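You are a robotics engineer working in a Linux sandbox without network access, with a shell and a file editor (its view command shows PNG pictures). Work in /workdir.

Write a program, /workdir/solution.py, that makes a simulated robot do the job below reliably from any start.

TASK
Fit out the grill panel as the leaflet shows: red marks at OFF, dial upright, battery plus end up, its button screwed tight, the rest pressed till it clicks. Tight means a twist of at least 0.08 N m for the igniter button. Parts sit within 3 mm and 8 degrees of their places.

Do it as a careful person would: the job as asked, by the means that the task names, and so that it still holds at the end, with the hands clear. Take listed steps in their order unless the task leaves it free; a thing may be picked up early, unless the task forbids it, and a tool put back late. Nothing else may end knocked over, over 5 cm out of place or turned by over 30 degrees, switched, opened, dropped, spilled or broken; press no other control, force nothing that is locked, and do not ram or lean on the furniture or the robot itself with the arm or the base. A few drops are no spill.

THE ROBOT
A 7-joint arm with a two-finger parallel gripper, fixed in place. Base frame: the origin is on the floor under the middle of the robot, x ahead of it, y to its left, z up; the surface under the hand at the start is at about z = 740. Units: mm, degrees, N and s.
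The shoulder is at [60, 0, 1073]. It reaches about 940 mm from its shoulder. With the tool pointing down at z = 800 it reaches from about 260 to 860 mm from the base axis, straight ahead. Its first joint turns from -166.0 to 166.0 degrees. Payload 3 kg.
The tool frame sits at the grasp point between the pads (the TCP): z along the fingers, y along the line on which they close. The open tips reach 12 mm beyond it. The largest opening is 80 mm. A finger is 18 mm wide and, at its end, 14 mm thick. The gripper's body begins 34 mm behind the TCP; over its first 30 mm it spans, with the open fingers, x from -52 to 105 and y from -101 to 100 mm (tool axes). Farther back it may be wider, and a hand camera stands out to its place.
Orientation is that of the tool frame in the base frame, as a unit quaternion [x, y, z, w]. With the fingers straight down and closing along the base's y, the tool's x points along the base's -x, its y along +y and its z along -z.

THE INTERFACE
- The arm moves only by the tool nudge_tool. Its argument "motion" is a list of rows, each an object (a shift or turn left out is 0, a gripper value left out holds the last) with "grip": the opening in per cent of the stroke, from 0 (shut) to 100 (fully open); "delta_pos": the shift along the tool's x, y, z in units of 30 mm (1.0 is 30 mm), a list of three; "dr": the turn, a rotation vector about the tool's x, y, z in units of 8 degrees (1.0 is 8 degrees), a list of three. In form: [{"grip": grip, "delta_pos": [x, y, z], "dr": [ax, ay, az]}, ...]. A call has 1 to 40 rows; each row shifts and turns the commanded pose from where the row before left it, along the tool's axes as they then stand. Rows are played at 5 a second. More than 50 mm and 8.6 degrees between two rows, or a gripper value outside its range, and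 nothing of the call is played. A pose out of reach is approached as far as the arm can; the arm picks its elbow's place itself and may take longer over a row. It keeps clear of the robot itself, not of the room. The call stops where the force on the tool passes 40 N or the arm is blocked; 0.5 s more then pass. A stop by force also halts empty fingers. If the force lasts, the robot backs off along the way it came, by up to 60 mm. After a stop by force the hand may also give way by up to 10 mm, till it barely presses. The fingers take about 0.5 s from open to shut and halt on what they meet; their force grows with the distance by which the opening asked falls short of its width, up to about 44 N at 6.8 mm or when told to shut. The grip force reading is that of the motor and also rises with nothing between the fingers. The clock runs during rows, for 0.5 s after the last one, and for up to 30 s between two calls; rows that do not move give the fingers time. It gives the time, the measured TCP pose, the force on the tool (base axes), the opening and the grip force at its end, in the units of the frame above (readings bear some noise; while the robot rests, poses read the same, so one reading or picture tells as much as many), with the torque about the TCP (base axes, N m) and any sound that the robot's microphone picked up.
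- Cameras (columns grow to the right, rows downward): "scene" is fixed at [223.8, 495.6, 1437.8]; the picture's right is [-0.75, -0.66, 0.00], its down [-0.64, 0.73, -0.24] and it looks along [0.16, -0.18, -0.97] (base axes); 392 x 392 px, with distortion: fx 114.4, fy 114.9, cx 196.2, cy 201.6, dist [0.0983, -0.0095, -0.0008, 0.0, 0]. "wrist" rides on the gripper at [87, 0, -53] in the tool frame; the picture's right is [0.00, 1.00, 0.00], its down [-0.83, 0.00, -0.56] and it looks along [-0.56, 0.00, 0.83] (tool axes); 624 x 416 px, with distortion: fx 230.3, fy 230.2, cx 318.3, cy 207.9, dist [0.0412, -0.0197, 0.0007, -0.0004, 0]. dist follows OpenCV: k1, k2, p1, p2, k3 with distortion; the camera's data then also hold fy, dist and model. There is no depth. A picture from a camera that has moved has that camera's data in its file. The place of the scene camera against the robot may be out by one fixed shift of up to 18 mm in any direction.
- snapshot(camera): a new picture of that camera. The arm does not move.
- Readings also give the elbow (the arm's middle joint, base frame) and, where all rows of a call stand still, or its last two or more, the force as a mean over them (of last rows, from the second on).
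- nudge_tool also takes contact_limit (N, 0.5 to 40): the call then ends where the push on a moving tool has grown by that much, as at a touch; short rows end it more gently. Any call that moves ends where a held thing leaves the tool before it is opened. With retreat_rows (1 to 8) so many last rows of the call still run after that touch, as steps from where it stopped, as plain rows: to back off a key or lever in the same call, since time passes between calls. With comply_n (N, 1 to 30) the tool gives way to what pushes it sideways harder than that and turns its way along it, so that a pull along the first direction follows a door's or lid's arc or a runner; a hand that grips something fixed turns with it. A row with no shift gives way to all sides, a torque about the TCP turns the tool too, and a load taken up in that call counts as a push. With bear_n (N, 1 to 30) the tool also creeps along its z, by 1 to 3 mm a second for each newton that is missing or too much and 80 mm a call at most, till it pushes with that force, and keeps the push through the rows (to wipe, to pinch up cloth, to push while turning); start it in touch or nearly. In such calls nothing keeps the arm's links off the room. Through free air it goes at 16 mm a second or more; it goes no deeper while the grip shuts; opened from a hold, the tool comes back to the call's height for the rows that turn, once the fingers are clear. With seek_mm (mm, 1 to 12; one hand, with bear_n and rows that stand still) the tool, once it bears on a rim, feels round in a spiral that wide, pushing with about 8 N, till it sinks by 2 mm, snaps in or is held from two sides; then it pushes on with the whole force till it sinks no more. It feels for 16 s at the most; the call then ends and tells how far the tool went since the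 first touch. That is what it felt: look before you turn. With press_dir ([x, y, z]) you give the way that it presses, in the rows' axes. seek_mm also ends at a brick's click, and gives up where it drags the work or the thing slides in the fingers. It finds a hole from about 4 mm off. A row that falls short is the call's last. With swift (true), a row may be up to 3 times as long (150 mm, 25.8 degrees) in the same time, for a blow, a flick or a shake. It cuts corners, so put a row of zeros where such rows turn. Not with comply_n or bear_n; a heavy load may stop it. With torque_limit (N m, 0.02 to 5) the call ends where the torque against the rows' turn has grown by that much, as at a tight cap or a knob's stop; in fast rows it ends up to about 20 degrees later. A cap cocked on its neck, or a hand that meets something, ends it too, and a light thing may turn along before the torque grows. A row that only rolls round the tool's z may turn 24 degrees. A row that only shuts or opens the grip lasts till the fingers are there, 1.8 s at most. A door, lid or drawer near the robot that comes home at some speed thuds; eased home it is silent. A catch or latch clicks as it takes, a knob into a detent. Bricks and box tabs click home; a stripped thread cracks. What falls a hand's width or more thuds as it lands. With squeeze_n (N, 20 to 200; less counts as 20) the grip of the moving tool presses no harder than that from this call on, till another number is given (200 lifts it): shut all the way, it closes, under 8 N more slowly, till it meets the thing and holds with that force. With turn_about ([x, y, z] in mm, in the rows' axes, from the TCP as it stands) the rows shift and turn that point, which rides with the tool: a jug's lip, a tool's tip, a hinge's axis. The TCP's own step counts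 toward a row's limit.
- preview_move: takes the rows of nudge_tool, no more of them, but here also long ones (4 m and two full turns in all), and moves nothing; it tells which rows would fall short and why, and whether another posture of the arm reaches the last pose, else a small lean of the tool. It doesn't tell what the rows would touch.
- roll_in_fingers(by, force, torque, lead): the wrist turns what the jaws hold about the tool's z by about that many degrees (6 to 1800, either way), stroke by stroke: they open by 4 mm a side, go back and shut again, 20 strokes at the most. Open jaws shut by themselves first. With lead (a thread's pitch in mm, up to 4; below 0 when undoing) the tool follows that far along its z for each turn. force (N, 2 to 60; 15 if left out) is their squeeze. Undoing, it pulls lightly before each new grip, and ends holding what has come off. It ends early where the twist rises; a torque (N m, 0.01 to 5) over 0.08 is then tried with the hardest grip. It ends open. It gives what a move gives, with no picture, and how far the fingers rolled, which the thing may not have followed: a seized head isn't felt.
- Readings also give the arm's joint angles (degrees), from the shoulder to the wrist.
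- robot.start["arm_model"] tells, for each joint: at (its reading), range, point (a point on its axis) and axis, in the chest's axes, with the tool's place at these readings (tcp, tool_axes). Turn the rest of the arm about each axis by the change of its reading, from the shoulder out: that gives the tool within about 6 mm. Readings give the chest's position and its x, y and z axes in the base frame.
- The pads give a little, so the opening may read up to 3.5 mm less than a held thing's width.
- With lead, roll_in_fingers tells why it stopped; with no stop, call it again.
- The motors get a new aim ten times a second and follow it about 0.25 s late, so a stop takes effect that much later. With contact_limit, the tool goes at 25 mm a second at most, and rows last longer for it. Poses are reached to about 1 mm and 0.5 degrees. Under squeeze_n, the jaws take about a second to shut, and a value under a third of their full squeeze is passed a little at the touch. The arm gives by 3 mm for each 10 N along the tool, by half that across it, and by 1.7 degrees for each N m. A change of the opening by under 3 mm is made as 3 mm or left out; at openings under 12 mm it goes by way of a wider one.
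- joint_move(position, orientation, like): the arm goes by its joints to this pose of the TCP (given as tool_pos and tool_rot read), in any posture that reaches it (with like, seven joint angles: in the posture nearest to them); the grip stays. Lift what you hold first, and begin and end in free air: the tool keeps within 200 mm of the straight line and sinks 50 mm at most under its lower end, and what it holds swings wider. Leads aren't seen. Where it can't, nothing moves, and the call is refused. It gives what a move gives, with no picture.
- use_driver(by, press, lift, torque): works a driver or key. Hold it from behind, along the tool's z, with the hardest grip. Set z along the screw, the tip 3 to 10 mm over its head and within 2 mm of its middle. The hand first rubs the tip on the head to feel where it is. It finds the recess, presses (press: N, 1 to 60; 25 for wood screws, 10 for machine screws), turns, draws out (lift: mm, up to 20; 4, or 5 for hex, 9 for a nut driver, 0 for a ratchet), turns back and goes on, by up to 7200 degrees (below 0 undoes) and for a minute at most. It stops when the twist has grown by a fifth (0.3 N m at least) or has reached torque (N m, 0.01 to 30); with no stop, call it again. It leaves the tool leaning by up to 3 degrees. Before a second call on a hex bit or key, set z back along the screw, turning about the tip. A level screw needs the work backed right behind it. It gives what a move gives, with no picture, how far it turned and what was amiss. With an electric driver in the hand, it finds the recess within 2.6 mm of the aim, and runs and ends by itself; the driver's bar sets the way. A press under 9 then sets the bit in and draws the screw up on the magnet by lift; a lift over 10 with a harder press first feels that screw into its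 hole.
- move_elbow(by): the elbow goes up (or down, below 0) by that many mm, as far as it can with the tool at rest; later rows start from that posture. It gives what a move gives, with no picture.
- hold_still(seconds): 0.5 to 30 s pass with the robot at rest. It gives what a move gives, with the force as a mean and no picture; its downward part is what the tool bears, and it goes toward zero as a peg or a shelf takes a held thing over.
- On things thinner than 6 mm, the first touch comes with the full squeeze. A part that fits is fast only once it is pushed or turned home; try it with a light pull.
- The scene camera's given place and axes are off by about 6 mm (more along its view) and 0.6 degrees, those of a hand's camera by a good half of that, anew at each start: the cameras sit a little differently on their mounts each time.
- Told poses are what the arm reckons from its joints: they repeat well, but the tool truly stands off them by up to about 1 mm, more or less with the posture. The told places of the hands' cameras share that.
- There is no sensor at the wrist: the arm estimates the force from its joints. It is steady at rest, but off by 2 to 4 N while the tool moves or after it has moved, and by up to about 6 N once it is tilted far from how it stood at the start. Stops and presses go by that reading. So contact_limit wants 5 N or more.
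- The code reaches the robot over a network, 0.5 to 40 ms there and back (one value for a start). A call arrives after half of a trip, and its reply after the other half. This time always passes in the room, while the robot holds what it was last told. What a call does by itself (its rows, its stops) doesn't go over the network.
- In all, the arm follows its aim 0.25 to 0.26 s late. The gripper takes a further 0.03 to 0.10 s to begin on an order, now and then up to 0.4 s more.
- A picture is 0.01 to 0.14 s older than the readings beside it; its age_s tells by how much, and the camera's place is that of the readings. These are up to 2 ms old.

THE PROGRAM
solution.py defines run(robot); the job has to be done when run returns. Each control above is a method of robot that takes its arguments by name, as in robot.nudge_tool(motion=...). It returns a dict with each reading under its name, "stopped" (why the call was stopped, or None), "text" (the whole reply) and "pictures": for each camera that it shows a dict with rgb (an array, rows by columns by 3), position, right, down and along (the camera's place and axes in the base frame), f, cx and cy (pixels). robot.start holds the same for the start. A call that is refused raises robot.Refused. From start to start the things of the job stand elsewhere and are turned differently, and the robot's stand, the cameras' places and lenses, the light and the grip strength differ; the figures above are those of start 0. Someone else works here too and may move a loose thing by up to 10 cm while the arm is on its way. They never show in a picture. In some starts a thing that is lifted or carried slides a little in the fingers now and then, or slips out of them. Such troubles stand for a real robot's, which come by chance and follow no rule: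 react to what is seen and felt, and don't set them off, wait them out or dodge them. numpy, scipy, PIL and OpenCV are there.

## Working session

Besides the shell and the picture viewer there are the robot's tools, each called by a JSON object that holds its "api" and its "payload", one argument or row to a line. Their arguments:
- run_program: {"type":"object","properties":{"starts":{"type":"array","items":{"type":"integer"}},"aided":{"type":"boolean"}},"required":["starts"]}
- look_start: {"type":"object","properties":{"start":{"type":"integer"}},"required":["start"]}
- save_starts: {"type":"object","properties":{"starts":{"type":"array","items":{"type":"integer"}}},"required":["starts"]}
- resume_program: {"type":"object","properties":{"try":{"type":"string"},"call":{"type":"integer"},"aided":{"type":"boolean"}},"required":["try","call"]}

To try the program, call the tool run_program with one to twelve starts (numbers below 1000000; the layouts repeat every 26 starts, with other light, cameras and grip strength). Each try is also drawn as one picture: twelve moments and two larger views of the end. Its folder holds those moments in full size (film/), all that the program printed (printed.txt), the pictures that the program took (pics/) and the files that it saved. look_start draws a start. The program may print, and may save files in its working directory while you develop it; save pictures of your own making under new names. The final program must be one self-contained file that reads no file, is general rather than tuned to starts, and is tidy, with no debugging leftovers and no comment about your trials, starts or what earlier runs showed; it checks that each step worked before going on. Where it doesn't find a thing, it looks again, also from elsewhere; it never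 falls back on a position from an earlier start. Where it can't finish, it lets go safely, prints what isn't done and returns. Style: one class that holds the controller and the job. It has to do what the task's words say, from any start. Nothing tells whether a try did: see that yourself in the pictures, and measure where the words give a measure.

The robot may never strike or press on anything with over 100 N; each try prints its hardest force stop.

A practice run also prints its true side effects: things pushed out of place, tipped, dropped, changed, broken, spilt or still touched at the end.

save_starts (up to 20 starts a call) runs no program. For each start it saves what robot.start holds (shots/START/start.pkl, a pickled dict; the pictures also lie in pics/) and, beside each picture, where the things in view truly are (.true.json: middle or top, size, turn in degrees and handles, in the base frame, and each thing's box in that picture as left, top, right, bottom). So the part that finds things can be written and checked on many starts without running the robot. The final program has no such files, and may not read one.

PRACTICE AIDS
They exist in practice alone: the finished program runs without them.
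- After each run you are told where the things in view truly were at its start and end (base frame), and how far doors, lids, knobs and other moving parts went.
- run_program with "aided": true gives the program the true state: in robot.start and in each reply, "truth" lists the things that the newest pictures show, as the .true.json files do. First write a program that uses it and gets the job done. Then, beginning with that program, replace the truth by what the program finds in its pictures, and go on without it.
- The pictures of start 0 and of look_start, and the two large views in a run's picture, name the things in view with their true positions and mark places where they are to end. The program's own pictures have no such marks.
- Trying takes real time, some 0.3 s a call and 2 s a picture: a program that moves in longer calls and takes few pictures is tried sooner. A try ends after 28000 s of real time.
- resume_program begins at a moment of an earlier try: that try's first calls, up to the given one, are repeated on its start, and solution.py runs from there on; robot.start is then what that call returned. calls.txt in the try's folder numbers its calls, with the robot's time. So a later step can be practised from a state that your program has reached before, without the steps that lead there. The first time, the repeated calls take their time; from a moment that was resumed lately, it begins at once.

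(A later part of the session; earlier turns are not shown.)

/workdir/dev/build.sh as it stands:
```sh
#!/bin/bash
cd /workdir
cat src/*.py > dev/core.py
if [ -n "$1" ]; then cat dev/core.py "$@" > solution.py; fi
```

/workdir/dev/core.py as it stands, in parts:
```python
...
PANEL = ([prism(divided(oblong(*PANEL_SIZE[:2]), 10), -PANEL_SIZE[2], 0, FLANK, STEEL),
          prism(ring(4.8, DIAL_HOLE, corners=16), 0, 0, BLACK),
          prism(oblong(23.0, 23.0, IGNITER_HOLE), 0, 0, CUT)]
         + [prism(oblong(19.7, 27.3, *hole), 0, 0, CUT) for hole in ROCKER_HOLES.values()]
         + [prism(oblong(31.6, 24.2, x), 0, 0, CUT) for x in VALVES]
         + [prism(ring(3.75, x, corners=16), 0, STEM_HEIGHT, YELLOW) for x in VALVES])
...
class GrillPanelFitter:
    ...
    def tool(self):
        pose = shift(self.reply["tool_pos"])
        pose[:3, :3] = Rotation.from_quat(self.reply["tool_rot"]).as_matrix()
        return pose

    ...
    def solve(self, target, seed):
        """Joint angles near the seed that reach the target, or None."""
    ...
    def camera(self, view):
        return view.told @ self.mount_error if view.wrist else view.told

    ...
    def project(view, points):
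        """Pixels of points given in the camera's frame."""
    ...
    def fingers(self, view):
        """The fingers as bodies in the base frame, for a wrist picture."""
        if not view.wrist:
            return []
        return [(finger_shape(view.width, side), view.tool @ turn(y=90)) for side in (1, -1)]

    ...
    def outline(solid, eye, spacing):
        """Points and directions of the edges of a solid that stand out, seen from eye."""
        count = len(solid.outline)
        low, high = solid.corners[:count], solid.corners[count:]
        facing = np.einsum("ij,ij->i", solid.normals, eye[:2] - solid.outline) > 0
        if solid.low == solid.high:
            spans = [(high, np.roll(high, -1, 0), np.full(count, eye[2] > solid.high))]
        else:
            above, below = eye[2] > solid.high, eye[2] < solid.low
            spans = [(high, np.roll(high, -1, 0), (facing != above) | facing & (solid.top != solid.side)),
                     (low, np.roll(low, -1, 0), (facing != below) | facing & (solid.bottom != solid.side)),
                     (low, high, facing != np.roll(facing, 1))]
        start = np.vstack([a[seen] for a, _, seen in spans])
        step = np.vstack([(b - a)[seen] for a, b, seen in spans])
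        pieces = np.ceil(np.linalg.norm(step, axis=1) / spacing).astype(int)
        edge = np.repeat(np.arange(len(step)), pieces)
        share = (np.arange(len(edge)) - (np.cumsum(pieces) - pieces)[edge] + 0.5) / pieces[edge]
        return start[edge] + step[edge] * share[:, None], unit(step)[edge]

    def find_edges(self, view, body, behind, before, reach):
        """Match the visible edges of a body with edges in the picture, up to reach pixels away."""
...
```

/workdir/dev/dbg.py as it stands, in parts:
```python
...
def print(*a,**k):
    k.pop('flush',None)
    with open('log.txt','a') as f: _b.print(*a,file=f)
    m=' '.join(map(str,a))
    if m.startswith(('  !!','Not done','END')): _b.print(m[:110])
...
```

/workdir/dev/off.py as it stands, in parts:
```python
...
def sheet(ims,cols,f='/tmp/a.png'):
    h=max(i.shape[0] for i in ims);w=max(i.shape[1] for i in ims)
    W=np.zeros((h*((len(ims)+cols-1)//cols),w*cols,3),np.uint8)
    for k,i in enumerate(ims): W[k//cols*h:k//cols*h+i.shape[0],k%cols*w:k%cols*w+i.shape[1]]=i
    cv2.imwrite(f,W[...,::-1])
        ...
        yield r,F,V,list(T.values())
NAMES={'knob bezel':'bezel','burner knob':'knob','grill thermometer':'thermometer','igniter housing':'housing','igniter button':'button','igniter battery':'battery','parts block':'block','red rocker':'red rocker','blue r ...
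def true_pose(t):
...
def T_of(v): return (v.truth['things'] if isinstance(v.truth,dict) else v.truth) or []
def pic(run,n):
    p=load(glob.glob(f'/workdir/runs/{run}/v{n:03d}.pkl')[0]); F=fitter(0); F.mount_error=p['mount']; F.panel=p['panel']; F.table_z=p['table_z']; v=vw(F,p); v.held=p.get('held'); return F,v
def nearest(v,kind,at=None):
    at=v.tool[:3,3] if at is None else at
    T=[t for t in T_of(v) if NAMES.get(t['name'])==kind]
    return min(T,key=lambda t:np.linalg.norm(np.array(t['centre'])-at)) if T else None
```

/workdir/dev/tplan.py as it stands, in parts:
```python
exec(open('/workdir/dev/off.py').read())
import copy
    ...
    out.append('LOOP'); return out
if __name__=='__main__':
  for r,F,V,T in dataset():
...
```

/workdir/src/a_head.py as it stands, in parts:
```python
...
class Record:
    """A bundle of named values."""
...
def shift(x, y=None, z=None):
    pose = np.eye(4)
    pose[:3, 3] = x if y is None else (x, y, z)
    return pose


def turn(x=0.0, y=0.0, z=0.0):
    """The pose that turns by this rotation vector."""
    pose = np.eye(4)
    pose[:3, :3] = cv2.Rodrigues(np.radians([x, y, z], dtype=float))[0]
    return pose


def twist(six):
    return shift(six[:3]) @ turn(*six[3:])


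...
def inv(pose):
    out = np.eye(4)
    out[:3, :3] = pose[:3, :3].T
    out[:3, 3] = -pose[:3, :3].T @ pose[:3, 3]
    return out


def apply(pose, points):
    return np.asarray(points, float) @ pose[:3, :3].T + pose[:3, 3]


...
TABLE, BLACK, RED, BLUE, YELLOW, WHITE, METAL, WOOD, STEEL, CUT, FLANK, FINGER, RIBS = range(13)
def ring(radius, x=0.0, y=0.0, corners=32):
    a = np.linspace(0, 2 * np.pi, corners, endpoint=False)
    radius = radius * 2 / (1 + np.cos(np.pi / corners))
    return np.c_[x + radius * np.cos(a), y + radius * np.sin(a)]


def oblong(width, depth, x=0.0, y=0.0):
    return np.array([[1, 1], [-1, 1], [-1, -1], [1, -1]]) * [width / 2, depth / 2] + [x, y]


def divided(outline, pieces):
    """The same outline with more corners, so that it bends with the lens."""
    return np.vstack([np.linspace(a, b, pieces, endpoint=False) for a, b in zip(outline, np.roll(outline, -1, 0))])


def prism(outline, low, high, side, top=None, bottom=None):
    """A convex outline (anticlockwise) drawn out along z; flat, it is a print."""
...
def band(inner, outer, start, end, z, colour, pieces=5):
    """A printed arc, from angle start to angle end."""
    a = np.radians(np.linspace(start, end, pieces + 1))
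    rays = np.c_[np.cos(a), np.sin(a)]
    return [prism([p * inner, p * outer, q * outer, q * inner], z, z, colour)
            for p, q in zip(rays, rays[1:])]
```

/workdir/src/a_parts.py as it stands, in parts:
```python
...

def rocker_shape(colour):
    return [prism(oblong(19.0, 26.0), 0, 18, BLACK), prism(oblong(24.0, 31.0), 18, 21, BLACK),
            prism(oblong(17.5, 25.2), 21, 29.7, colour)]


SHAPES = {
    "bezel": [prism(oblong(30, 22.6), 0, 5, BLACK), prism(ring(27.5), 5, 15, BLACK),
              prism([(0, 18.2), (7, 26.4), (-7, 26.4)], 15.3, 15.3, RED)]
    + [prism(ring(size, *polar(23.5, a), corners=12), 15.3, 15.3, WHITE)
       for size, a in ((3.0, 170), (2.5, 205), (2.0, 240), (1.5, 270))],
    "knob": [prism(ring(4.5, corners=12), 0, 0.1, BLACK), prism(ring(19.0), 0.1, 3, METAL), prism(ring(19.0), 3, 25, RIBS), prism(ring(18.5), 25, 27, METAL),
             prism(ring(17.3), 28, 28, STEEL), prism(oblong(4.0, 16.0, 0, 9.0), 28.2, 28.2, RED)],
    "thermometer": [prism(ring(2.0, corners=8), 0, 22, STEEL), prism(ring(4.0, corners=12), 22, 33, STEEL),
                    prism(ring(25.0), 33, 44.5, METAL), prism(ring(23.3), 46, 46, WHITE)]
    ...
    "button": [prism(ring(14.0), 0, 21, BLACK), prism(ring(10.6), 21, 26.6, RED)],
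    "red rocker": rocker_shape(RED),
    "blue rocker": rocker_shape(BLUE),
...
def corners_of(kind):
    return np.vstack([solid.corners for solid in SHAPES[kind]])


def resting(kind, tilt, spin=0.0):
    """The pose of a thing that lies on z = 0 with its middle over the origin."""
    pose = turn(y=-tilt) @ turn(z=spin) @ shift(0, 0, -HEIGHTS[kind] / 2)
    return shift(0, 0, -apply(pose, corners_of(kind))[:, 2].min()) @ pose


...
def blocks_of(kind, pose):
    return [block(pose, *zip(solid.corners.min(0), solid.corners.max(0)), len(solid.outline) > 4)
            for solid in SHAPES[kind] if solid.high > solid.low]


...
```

View /tmp/a.png

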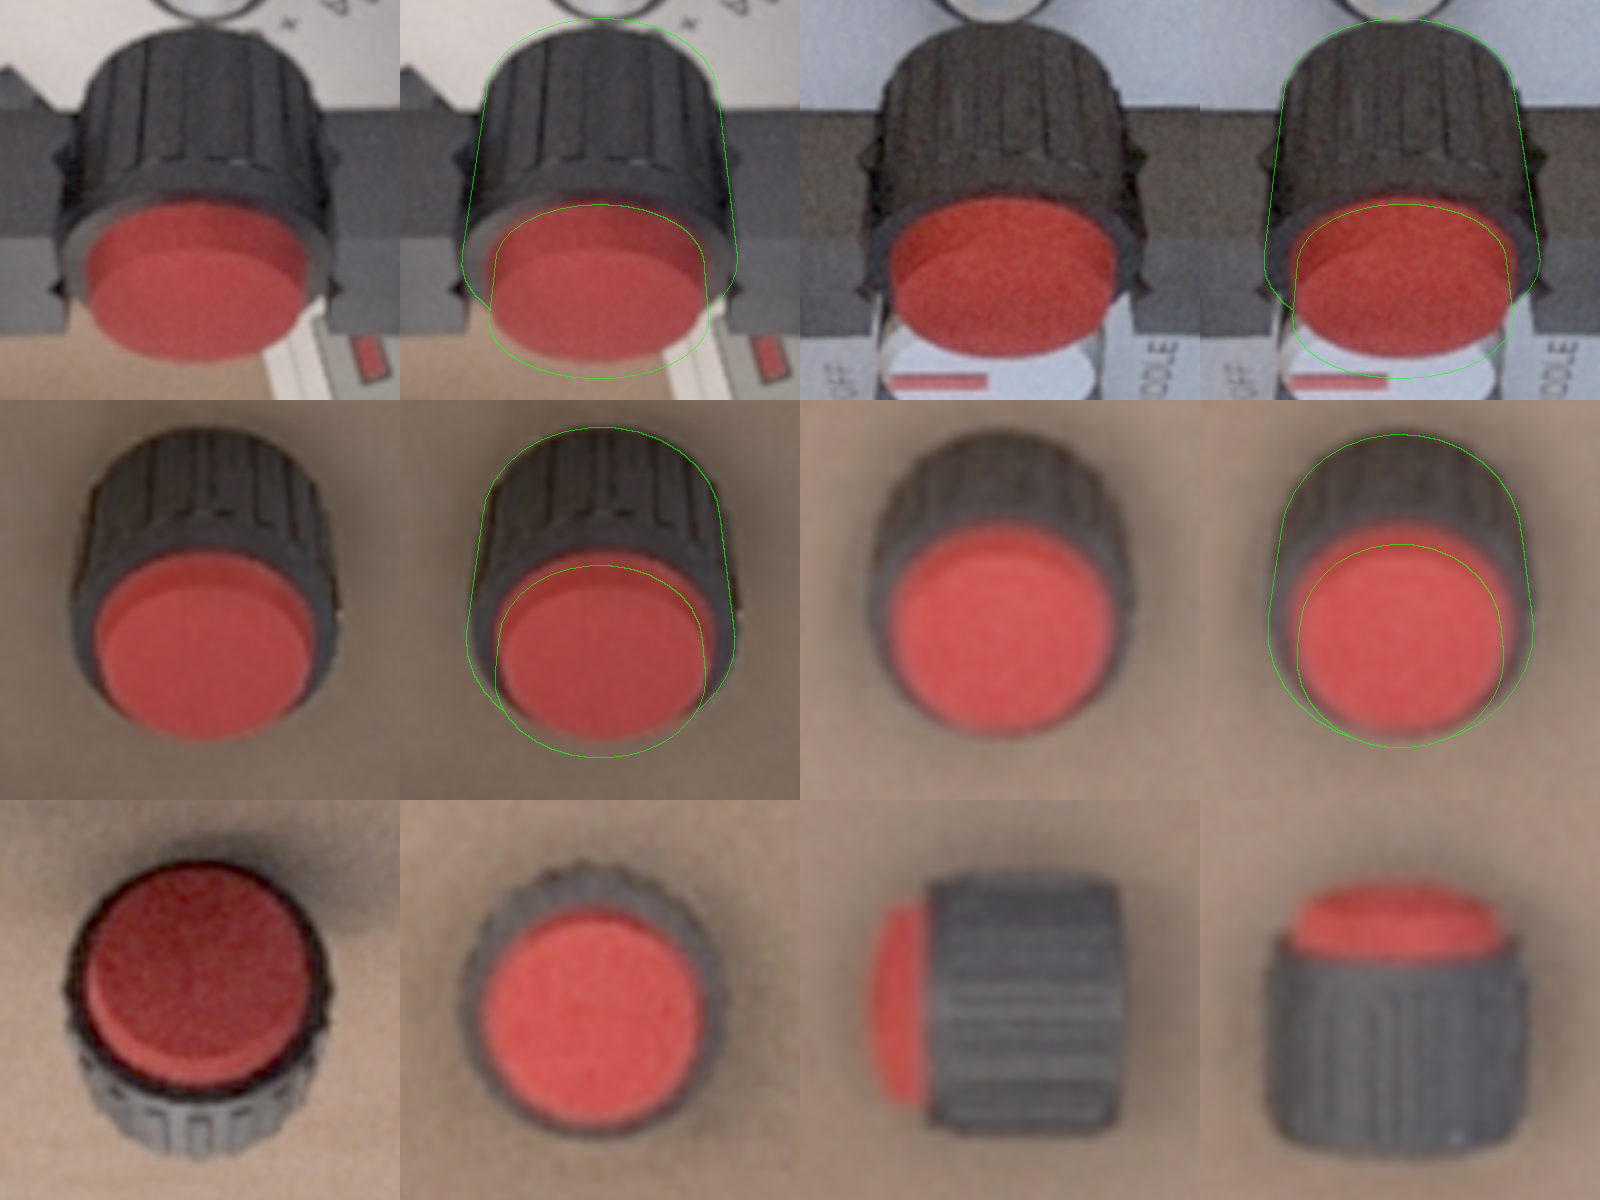

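```bash
cd /workdir && python3 - <<'E'
def sub(f,a,b,n=1):
    s=open(f).read(); assert s.count(a)>=1,(f,a); open(f,'w').write(s.replace(a,b) if n==0 else s.replace(a,b,n))
sub('src/a_head.py','''def oblong(width, depth, x=0.0, y=0.0):
    return np.array([[1, 1], [-1, 1], [-1, -1], [1, -1]]) * [width / 2, depth / 2] + [x, y]
''','''def oblong(width, depth, x=0.0, y=0.0):
    return np.array([[1, 1], [-1, 1], [-1, -1], [1, -1]]) * [width / 2, depth / 2] + [x, y]


def bevelled(width, depth, cut):
    """An oblong with its corners cut off."""
    long, wide = oblong(width, depth - 2 * cut), oblong(width - 2 * cut, depth)
    return np.array([long[0], wide[0], wide[1], long[1], long[2], wide[2], wide[3], long[3]])
''')
sub('src/a_parts.py','len(solid.outline) > 4)','len(solid.outline) > 8)')
sub('src/a_parts.py','prism(ring(2.0, corners=8), 0, 22, STEEL)','prism(ring(2.0, corners=10), 0, 22, STEEL)')
E
dev/build.sh
cat > dev/calib.py <<'E'
exec(open('/workdir/dev/off.py').read())
def rocker(c): return lambda p:[prism(bevelled(p.bw,p.bd,p.bc),p.z0,p.f0,BLACK),prism(bevelled(p.fw,p.fd,p.fc),p.f0,p.f1,BLACK),prism(bevelled(p.cw,p.cd,p.cc),p.f1,p.c1,c),prism(bevelled(p.cw-p.ins,p.cd-p.ins,p.cc),p.c1,p.top,c)]
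RP=dict(bw=19,bd=26,bc=0.5,z0=0,f0=18,f1=21,fw=24,fd=31,fc=0.8,cw=17.8,cd=25,cc=1,c1=28.7,ins=2,top=29.7)
M={'button':(lambda p:[prism(ring(p.r),p.z0,p.z1,BLACK),prism(ring(p.r1),p.z1,p.z2,RED),prism(ring(p.r2),p.z2,p.z3,RED),prism(ring(p.r3),p.z3,27,RED)],dict(r=13.8,z0=0.2,z1=21,r1=11.3,z2=23,r2=10.7,z3=25,r3=4)),
'housing':(lambda p:[prism(bevelled(p.w,p.w,p.c),p.z0,p.f0,BLACK),prism(ring(p.fr),p.f0,p.f1,BLACK),prism(ring(p.nr),p.f1,p.top,BLACK)],dict(w=21.8,c=1.2,z0=0.3,f0=36,f1=39.5,fr=15.5,nr=10,top=52)),
'red rocker':(rocker(RED),RP),'blue rocker':(rocker(BLUE),RP),
'battery':(lambda p:[prism(ring(p.r,corners=16),p.z0,p.z1,BLUE),prism(ring(p.r,corners=16),p.z1,p.z2,WHITE),prism(ring(p.pr,corners=12),p.z2,50.5,METAL)],dict(r=7,z0=0,z1=34,z2=49,pr=2.6)),
'knob':(lambda p:[prism(ring(p.r0),p.z0,p.z1,METAL),prism(ring(p.r),p.z1,p.z2,RIBS),prism(ring(p.r2),p.z2,p.z3,METAL),prism(ring(p.rt),p.zt,p.zt,STEEL),prism(oblong(p.mw,p.ml,0,p.my),p.zt+.2,p.zt+.2,RED)],dict(r0=19,z0=0.1,z1=3,r=19,z2=25,r2=18.5,z3=27,rt=17.3,zt=28,mw=4,ml=16,my=9)),
'thermometer':(lambda p:[prism(ring(p.pr,corners=10),p.z0,22,STEEL),prism(ring(4.0,corners=12),22,p.z1,STEEL),prism(ring(p.r),p.z1,p.z2,METAL),prism(ring(p.fr),p.zf,p.zf,WHITE)]+band(p.bi,p.bo,p.a1,p.a0,p.zb,BLUE)+band(p.bi,p.bo,p.a2,p.a1,p.zb,YELLOW)+band(p.bi,p.bo,p.a3,p.a2,p.zb,RED),dict(pr=2,z0=0,z1=33,r=25,z2=44.5,fr=23.3,zf=46,bi=17.3,bo=20.8,zb=46.1,a0=215,a1=119,a2=35,a3=-35))}
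FULL={'button':27,'housing':52,'red rocker':30,'blue rocker':30,'battery':50.5,'knob':28,'thermometer':46}
def samples(kind,most=70):
    out=[];seen={}
    for f in sorted(glob.glob('/workdir/runs/0[3-9]*/v*.pkl')+glob.glob('/workdir/runs/027*/v*.pkl')):
        n=int(f[-7:-4])
        if n<12: continue
        F,v=pic(f.split('/')[-2],n)
        for t in T_of(v):
            if NAMES.get(t['name'])!=kind: continue
            c=np.array(t['centre']); loc=apply(inv(F.camera(v)),c); held=np.linalg.norm(c-v.tool[:3,3])<32
            lying=kind in('housing','red rocker','blue rocker') and t['tilt'] in(81,83) and not held
            if (t['tilt']>1 and not lying) or np.linalg.norm(loc)>215 or loc[2]<0.75*np.linalg.norm(loc): continue
            if not held and (c[2]>775 and kind!='battery' or kind=='battery' and c[2]!=785): continue
            key=(f.split('/')[-2],tuple(c),tuple(np.round(v.tool[:3,3]/15)))
            if key in seen: continue
            seen[key]=1
            if lying: pose=shift(c[0],c[1],F.table_z)@turn(z=t['yaw'])@resting(kind,t['tilt']); pose=shift(0,0,0)@pose
            else: pose=shift(c)@turn(z=t['yaw'])@shift(0,0,-FULL[kind]/2)
            if not held and not lying and kind!='battery': pose[2,3]=740
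            out.append(Record(F=F,v=v,pose=pose,held=held,lying=lying,name=f[14:-4],x=np.zeros(6),dist=np.linalg.norm(loc)))
    out.sort(key=lambda s:(not s.held,s.dist)); H=[s for s in out if s.held][:most//2]
    return H+[s for s in out if not s.held][:most-len(H)]
def bary(solids,e):
    W=[]
    for p,k in zip(e.points,e.solid):
        s=solids[k]; a=s.outline; d=np.roll(a,-1,0)-a; t=np.clip(((p[:2]-a)*d).sum(1)/(d*d).sum(1),0,1)
        j=np.argmin(np.linalg.norm(a+d*t[:,None]-p[:2],axis=1)); n=len(a); z=(p[2]-s.low)/(s.high-s.low) if s.high>s.low else 0
        off=sum(len(q.corners) for q in solids[:k]); w=np.zeros(sum(len(q.corners) for q in solids))
        for jj,ww in((j,1-t[j]),((j+1)%n,t[j])): w[off+jj]+=ww*(1-z); w[off+n+jj]+=ww*z
        W.append(w)
    return np.array(W)
def calibrate(kind):
    fn,P0=M[kind]; names=list(P0); p0=np.array([P0[k] for k in names],float); p=p0.copy(); sp=np.array([4 if k[0]=='a' else 0.7 for k in names])
    mk=lambda p:fn(Record(**dict(zip(names,p)))); S=samples(kind); mid=shift(0,0,FULL[kind]/2)
    for s in S: s.sp=np.array([.4,.4,.4 if s.held or s.lying else .25,.5 if s.held or s.lying else .1,.5 if s.held or s.lying else .1,.5])
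    po=lambda s,x:s.pose@mid@twist(x)@inv(mid)
    for reach in (4,3,2,2,1.5,1.5,1.5):
        sol=mk(p); C=lambda p:np.vstack([q.corners for q in mk(p)]); C0=C(p); dC=[(C(p+0.01*np.eye(len(p))[i])-C0)/0.01 for i in range(len(p))]
        A=np.diag(1/sp**2); b=(p0-p)/sp**2; keep=[]
        for s in S:
            F,v=s.F,s.v; e=F.find_edges(v,(sol,po(s,s.x)),[(PANEL,F.panel)],F.fingers(v),reach)
            if kind=='battery' and not s.held: e.weight=e.weight*(e.points[:,2]>20)
            if len(e.points)<10: continue
            W=bary(sol,e); cam=inv(F.camera(v))
            res=lambda pts,x:np.einsum('ij,ij->i',F.project(v,apply(cam@po(s,x),pts))-e.at,e.across)
            r=res(e.points,s.x); w=e.weight/np.sqrt(1+(r/(reach/3))**2)/1.2
            Jp=np.array([(res(e.points+0.01*W@d,s.x)-r)/0.01 for d in dC]).T*w[:,None]
            Jx=np.array([(res(e.points,s.x+0.01*np.eye(6)[i])-r)/0.01 for i in range(6)]).T*w[:,None]
            Hx=np.linalg.inv(Jx.T@Jx+np.diag(1/s.sp**2)); gx=-Jx.T@(r*w)-s.x/s.sp**2; B=Jp.T@Jx
            A+=Jp.T@Jp-B@Hx@B.T; b+=-Jp.T@(r*w)-B@Hx@gx; keep.append((s,Hx,gx,B)); s.share=(e.weight*(abs(r)<.8)).sum()/e.trust.sum()
        d=np.linalg.solve(A,b); p=p+d
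        for s,Hx,gx,B in keep: s.x=s.x+Hx@(gx-B.T@d)
    print(kind,len(S),'held',sum(s.held for s in S),'share held %.2f other %.2f'%(np.mean([s.share for s,*_ in keep if s.held] or [0]),np.mean([s.share for s,*_ in keep if not s.held])))
    print('  ',' '.join(f"{k}={x:.2f}({e:.2f})" for k,x,e in zip(names,p,np.sqrt(np.diag(np.linalg.inv(A))))))
    print('   mean dev held',np.mean([s.x for s in S if s.held] or [0],0),'other',np.mean([s.x for s in S if not s.held],0),flush=True)
if __name__=='__main__':
    for k in sys.argv[1:]: calibrate(k.replace('_',' '))
E
export OMP_NUM_THREADS=1 OPENBLAS_NUM_THREADS=1; python3 dev/calib.py button housing red_rocker battery > /tmp/c1.txt 2>&1 & python3 dev/calib.py blue_rocker knob thermometer; wait; cat /tmp/c1.txt
```

```text
blue rocker 58 held 4 share held 0.79 other 0.86
   bw=18.55(0.11) bd=25.50(0.10) bc=0.35(0.14) z0=0.76(0.08) f0=18.22(0.09) f1=21.24(0.07) fw=23.71(0.07) fd=30.66(0.07) fc=1.40(0.09) cw=18.07(0.09) cd=24.94(0.08) cc=1.62(0.10) c1=29.90(0.08) ins=1.56(0.16) top=29.93(0.09)
   mean dev held [ 0.11 -0.01 -0.14  0.01 -0.02  0.03] other [-0.01 -0.23  0.03  0.01 -0.02  0.01]
knob 70 held 13 share held 0.79 other 0.69
   r0=18.79(0.29) z0=0.19(0.36) z1=1.83(0.12) r=19.36(0.02) z2=25.98(0.09) r2=18.91(0.04) z3=25.85(0.24) rt=17.00(0.01) zt=28.15(0.07) mw=4.24(0.04) ml=16.50(0.08) my=8.67(0.04)
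   mean dev held [ 0.28  0.14 -0.05  0.06  0.08  0.  ] other [-0.04 -0.18  0.    0.    0.    0.01]
thermometer 20 held 14 share held 0.93 other 0.85
   pr=2.05(0.12) z0=-0.00(0.70) z1=32.81(0.13) r=24.82(0.05) z2=44.43(0.66) fr=22.91(0.05) zf=46.03(0.11) bi=16.72(0.03) bo=20.41(0.04) zb=46.33(0.10) a0=215.02(0.34) a1=120.26(0.26) a2=34.88(0.27) a3=-34.97(0.29)
   mean dev held [ 0.09  0.1   0.04 -0.1   0.22 -0.04] other [-0.12  0.1  -0.04  0.    0.    0.11]
button 33 held 6 share held 0.93 other 0.94
   r=14.29(0.03) z0=0.75(0.14) z1=20.62(0.13) r1=11.40(0.04) z2=22.43(0.53) r2=10.75(0.04) z3=24.58(0.12) r3=4.00(0.70)
   mean dev held [-0.07 -0.08  0.13  0.06 -0.01  0.  ] other [-0.27  0.13 -0.01 -0.   -0.   -0.  ]
housing 64 held 17 share held 0.90 other 0.93
   w=21.42(0.06) c=0.93(0.09) z0=0.54(0.09) f0=36.15(0.09) f1=39.77(0.08) fr=15.78(0.02) nr=9.95(0.04) top=51.81(0.07)
   mean dev held [ 0.    0.3   0.19  0.05 -0.19  0.04] other [ 0.09 -0.02 -0.08  0.01 -0.01 -0.  ]
red rocker 61 held 3 share held 0.80 other 0.86
   bw=18.50(0.12) bd=25.35(0.10) bc=0.22(0.17) z0=0.35(0.08) f0=17.98(0.09) f1=20.84(0.07) fw=23.88(0.07) fd=30.76(0.06) fc=1.42(0.09) cw=17.94(0.08) cd=24.90(0.08) cc=1.58(0.10) c1=29.53(0.09) ins=1.62(0.18) top=29.63(0.10)
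   mean dev held [-0.28 -0.21  0.11 -0.1   0.12  0.08] other [-0.02  0.02 -0.01  0.02 -0.01  0.01]
battery 17 held 4 share held 0.75 other 0.54
   r=7.03(0.03) z0=0.81(0.29) z1=34.08(0.17) z2=48.89(0.17) pr=2.65(0.16)
   mean dev held [-0.15 -0.03  0.19  0.01  0.21  0.01] other [ 0.43 -0.14 -0.01  0.    0.01  0.  ]
```

```bash
cd /workdir && python3 - <<'E'
s=open('src/a_parts.py').read()
i=s.index('def rocker_shape'); j=s.index('SHAPES = {')
s=s[:i]+'''def rocker_shape(colour):
    return [prism(oblong(18.5, 25.4), 0.5, 18.1, BLACK), prism(bevelled(23.8, 30.7, 1.4), 18.1, 21, BLACK),
            prism(bevelled(18.0, 24.9, 1.6), 21, 29.7, colour)]


'''+s[j:]
i=s.index('    "knob": [prism'); j=s.index('    "red rocker": rocker_shape')
s=s[:i]+'''    "knob": [prism(ring(18.8), 0.2, 1.8, METAL), prism(ring(19.35), 1.8, 25.5, RIBS), prism(ring(18.9), 25.5, 26, METAL),
             prism(ring(17.0), 26, 28.1, METAL, STEEL), prism(oblong(4.25, 16.5, 0, 8.7), 28.3, 28.3, RED)],
    "thermometer": [prism(ring(2.0, corners=10), 0, 22, STEEL), prism(ring(4.0, corners=12), 22, 32.8, STEEL),
                    prism(ring(24.85), 32.8, 44.4, METAL), prism(ring(22.9), 44.4, 46, METAL, WHITE)]
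    + band(16.7, 20.4, 120, 215, 46.3, BLUE) + band(16.7, 20.4, 35, 120, 46.3, YELLOW)
    + band(16.7, 20.4, -35, 35, 46.3, RED),
    "housing": [prism(bevelled(21.45, 21.45, 0.95), 0.5, 36.15, BLACK), prism(ring(15.8), 36.15, 39.8, BLACK),
                prism(ring(9.95), 39.8, 51.8, BLACK)],
    "battery": [prism(ring(7.0, corners=16), 0.7, 34.1, BLUE), prism(ring(7.0, corners=16), 34.1, 48.9, WHITE),
                prism(ring(2.65, corners=12), 48.9, 50.5, METAL)],
    "button": [prism(ring(14.3), 0.7, 20.6, BLACK), prism(ring(11.4), 20.6, 22.4, RED),
               prism(ring(10.75), 22.4, 24.6, RED), prism(ring(4.0, corners=12), 24.6, 27, RED)],
'''+s[j:]
s=s.replace("return np.vstack([solid.corners for solid in SHAPES[kind]])","return np.vstack([np.zeros(3)] + [solid.corners for solid in SHAPES[kind]])")
open('src/a_parts.py','w').write(s)
E
dev/build.sh
for s in 73 70 56 53; do grep "held pic\|picked" runs/030_start$s/log.txt | grep -A1 picked | grep held | awk -v s=$s '$4<0.52{print s,$0}' | cut -c1-170; done | grep -v "pic104\|pic116\|pic136\|pic159\|pic127"; grep -h "slipped\|no longer" runs/030*/log.txt | wc -l;  grep -B6 -A3 "slipped" runs/030_start56/log.txt | cut -c1-150
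```

```text
73   held pic38 tight 0.43 [-0.4 -0.3 -0. ] [ 0.1  0.1 -4.1] loose 0.70 [-0.2 -0.2 -0.5] [-0.   0.5  0.3] [err [ 1.3 -0.3  0.6] yaw -1.1 tilt 0]
73   held pic73 tight 0.37 [ 0.  -0.2  0. ] [ -0.1   0.  -13.4] loose 0.52 [-1.9  0.2  1.5] [-0.7 -0.8 -3.3] [err [ 0.7 -0.4  0.3] yaw -12.9 tilt 0]
73   held pic80 tight 0.49 [-0.   0.6 -0. ] [ 0.1  0.2 -1.5] loose 0.74 [-3.4  0.3  0.9] [ 1.2 -0.3  3.2] [err [0.7 1.6 0.8] yaw -9.0 tilt 1]
73   held pic94 tight 0.42 [-0.   0.1  0. ] [ 0.  -0.   3.7] loose 0.74 [-1.5  0.   4.2] [ 2.1 -0.   2.5] [err [ 0.9 -0.2  0.4] yaw 2.1 tilt 0]
73   held pic135 tight 0.50 [-0.2  0.1 -0. ] [ 0. -0.  0.] loose 0.79 [-1.8  0.1  0.7] [ 0.  -3.7 -0. ] [err [ 2.6 -1.3 -0.2] yaw 0.1 tilt 1]
70   held pic148 tight 0.24 [-0.  -0.3 -0. ] [ 0.  -0.1  0.4] loose 0.75 [-3.8  0.   2.7] [-0.7 -0.2 -1.3] [err [ 1.   3.  -3.5] yaw -0.3 tilt 0]
56   held pic22 tight 0.10 [ 0.1 -0.2  0. ] [-0.   0.  -0.4] loose 0.79 [ 0.1 -0.2  4.3] [-0.2  0.6 -7.2] [err [ 0.1 -0.5  0.3] yaw 0.8 tilt 0]
53   held pic20 tight 0.12 [0.1 0.3 0. ] [-0.  -0.1 -3.3] loose 0.87 [ 0.6 -0.1  5. ] [ 0.9 -0.8 -0.8] [err [ 1.  -0.8  1. ] yaw -0.6 tilt 0]
53   held pic80 tight 0.11 [ 0.1  0.1 -0. ] [-0.   0.   7.6] loose 0.85 [-6.  -0.   6.6] [ 1.9 -3.9 -1.9] [err [ 0.1 -0.9 -0.3] yaw 0.1 tilt 5]
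53   held pic87 tight 0.19 [ 0.   0.2 -0. ] [0.  0.  1.1] loose 0.39 [-5.1 -0.   2.6] [-1.5  3.  -3. ] [err [-0.1  0.9  7.5] yaw 3.9 tilt 1]
53   held pic107 tight 0.14 [ 0.1 -0.1 -0. ] [-0.  -0.  -3.5] loose 0.83 [-3.5 -0.   4.7] [-0.3  2.2 -0.5] [err [-0.6  1.6 -0.5] yaw 0.6 tilt 3]
53   held pic114 tight 0.17 [ 0.1  0.3 -0. ] [-0.1 -0.   6.4] loose 0.82 [-4.4  0.1  5.2] [-0.8  3.   0.3] [err [ 0.5  0.6 -0.5] yaw -0.0 tilt 4]
53   held pic146 tight 0.51 [0.1 0.6 0. ] [ 0.1 -0.1 -7.7] loose 0.65 [-2.3  0.1  1.6] [-0.6 -1.   3.5] [err [-0.7  0.1  0.7] yaw -11.4 tilt 0]
53   held pic192 tight 0.40 [-0.3  0.1 -0. ] [ 0. -0. -0.] loose 0.79 [-2.9  0.2  0. ] [ 0.  -2.5  0. ] [err [-0.3 -1.8 -1.5] yaw -0.1 tilt 0]
25
  plan c=1.3 lean 0->0 open 72.01336016154/72.01336016154 to 180 (17s)
  picked w=48.6 [err [ 0.9  0.  -0.3] yaw -179.9 tilt 180]
  lowered False off [ 0.5 -0.4  0.2] F=[-0.8, 0.5, 1.6]
  found thermometer tilt 180 r=539 pic54 [err [ 0.3  0.5 -0.5] yaw 88.9 tilt 180]
  plan c=1.6 lean 21->33 open 72.12067236841358/72.12067236841358 to seat (1s)
  plan c=3.1 lean 47->39 open 72.12067236841358/72.12067236841358 to 90 (9s)
  !! the thermometer slipped out of the fingers (pic55 call 283)
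  found thermometer tilt 90 r=563 pic59 [err [ 35.4   9.8 -82.3] yaw 55.7 tilt 141]
  plan c=2.5 lean 24->30 open 72.04374453538438/58.04374453538438 to seat (1s)
  plan c=1.1 lean 0->36 open 72.04374453538438/72.04374453538438 to 54 (3s)
```

```bash
cd /workdir && grep -B3 "no longer" runs/030_start53/log.txt | sed -n 1,12p | cut -c1-130; cat > /tmp/h.py <<'E'
exec(open('/workdir/dev/off.py').read())
ims=[]
for run,n,kind in [('030_start53',29,'knob'),('030_start53',42,'knob'),('030_start73',24,'bezel'),('030_start56',39,'knob'),('030_start70',153,'button'),('030_start56',58,'thermometer')]:
    F,v=pic(run,n); ims.append(v.rgb.astype(np.uint8)); t=nearest(v,kind); print(run,n,t and (t['centre'],t['tilt']),v.tool[:3,3])
sheet(ims,2)
E
python3 /tmp/h.py
```

```text
=== bezel done t=220 call=115
  found knob tilt 0 r=524 pic28 [err [-0.3  0.1 -0.1] yaw -0.4 tilt 0]
  plan c=2.2 lean 0->0 open 60.010153722770404/60.010153722770404 to seat (1s)
  !! the knob is no longer where it was (pic29 call 123)
--
=== knob done t=337 call=182
  found knob tilt 0 r=524 pic41 [err [ 0.   0.2 -0.1] yaw -0.9 tilt 0]
  plan c=2.3 lean 0->0 open 60.010153722770404/60.010153722770404 to seat (1s)
  !! the knob is no longer where it was (pic42 call 191)
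  found knob tilt 0 r=524 pic44 [err [ 0.   0.3 -0.1] yaw -0.5 tilt 0]
  plan c=2.2 lean 0->0 open 60.010153722770404/60.010153722770404 to seat (0s)
  !! the knob is no longer where it was (pic45 call 200)
030_start53 29 ([551.0, 183.0, 754.0], 0) [551.  183.  815.9]
030_start53 42 ([551.0, 183.0, 754.0], 0) [551.2 182.  816.1]
030_start73 24 ([158.0, 655.0, 747.0], 0) [210.2 640.  811.3]
030_start56 39 ([398.0, 431.0, 754.0], 0) [398.2 431.9 816.3]
030_start70 153 ([575.0, -150.0, 805.0], 144) [ 615.2 -158.7  845.3]
030_start56 58 ([596.0, 158.0, 841.0], 156) [589.5 156.1 867.1]
```

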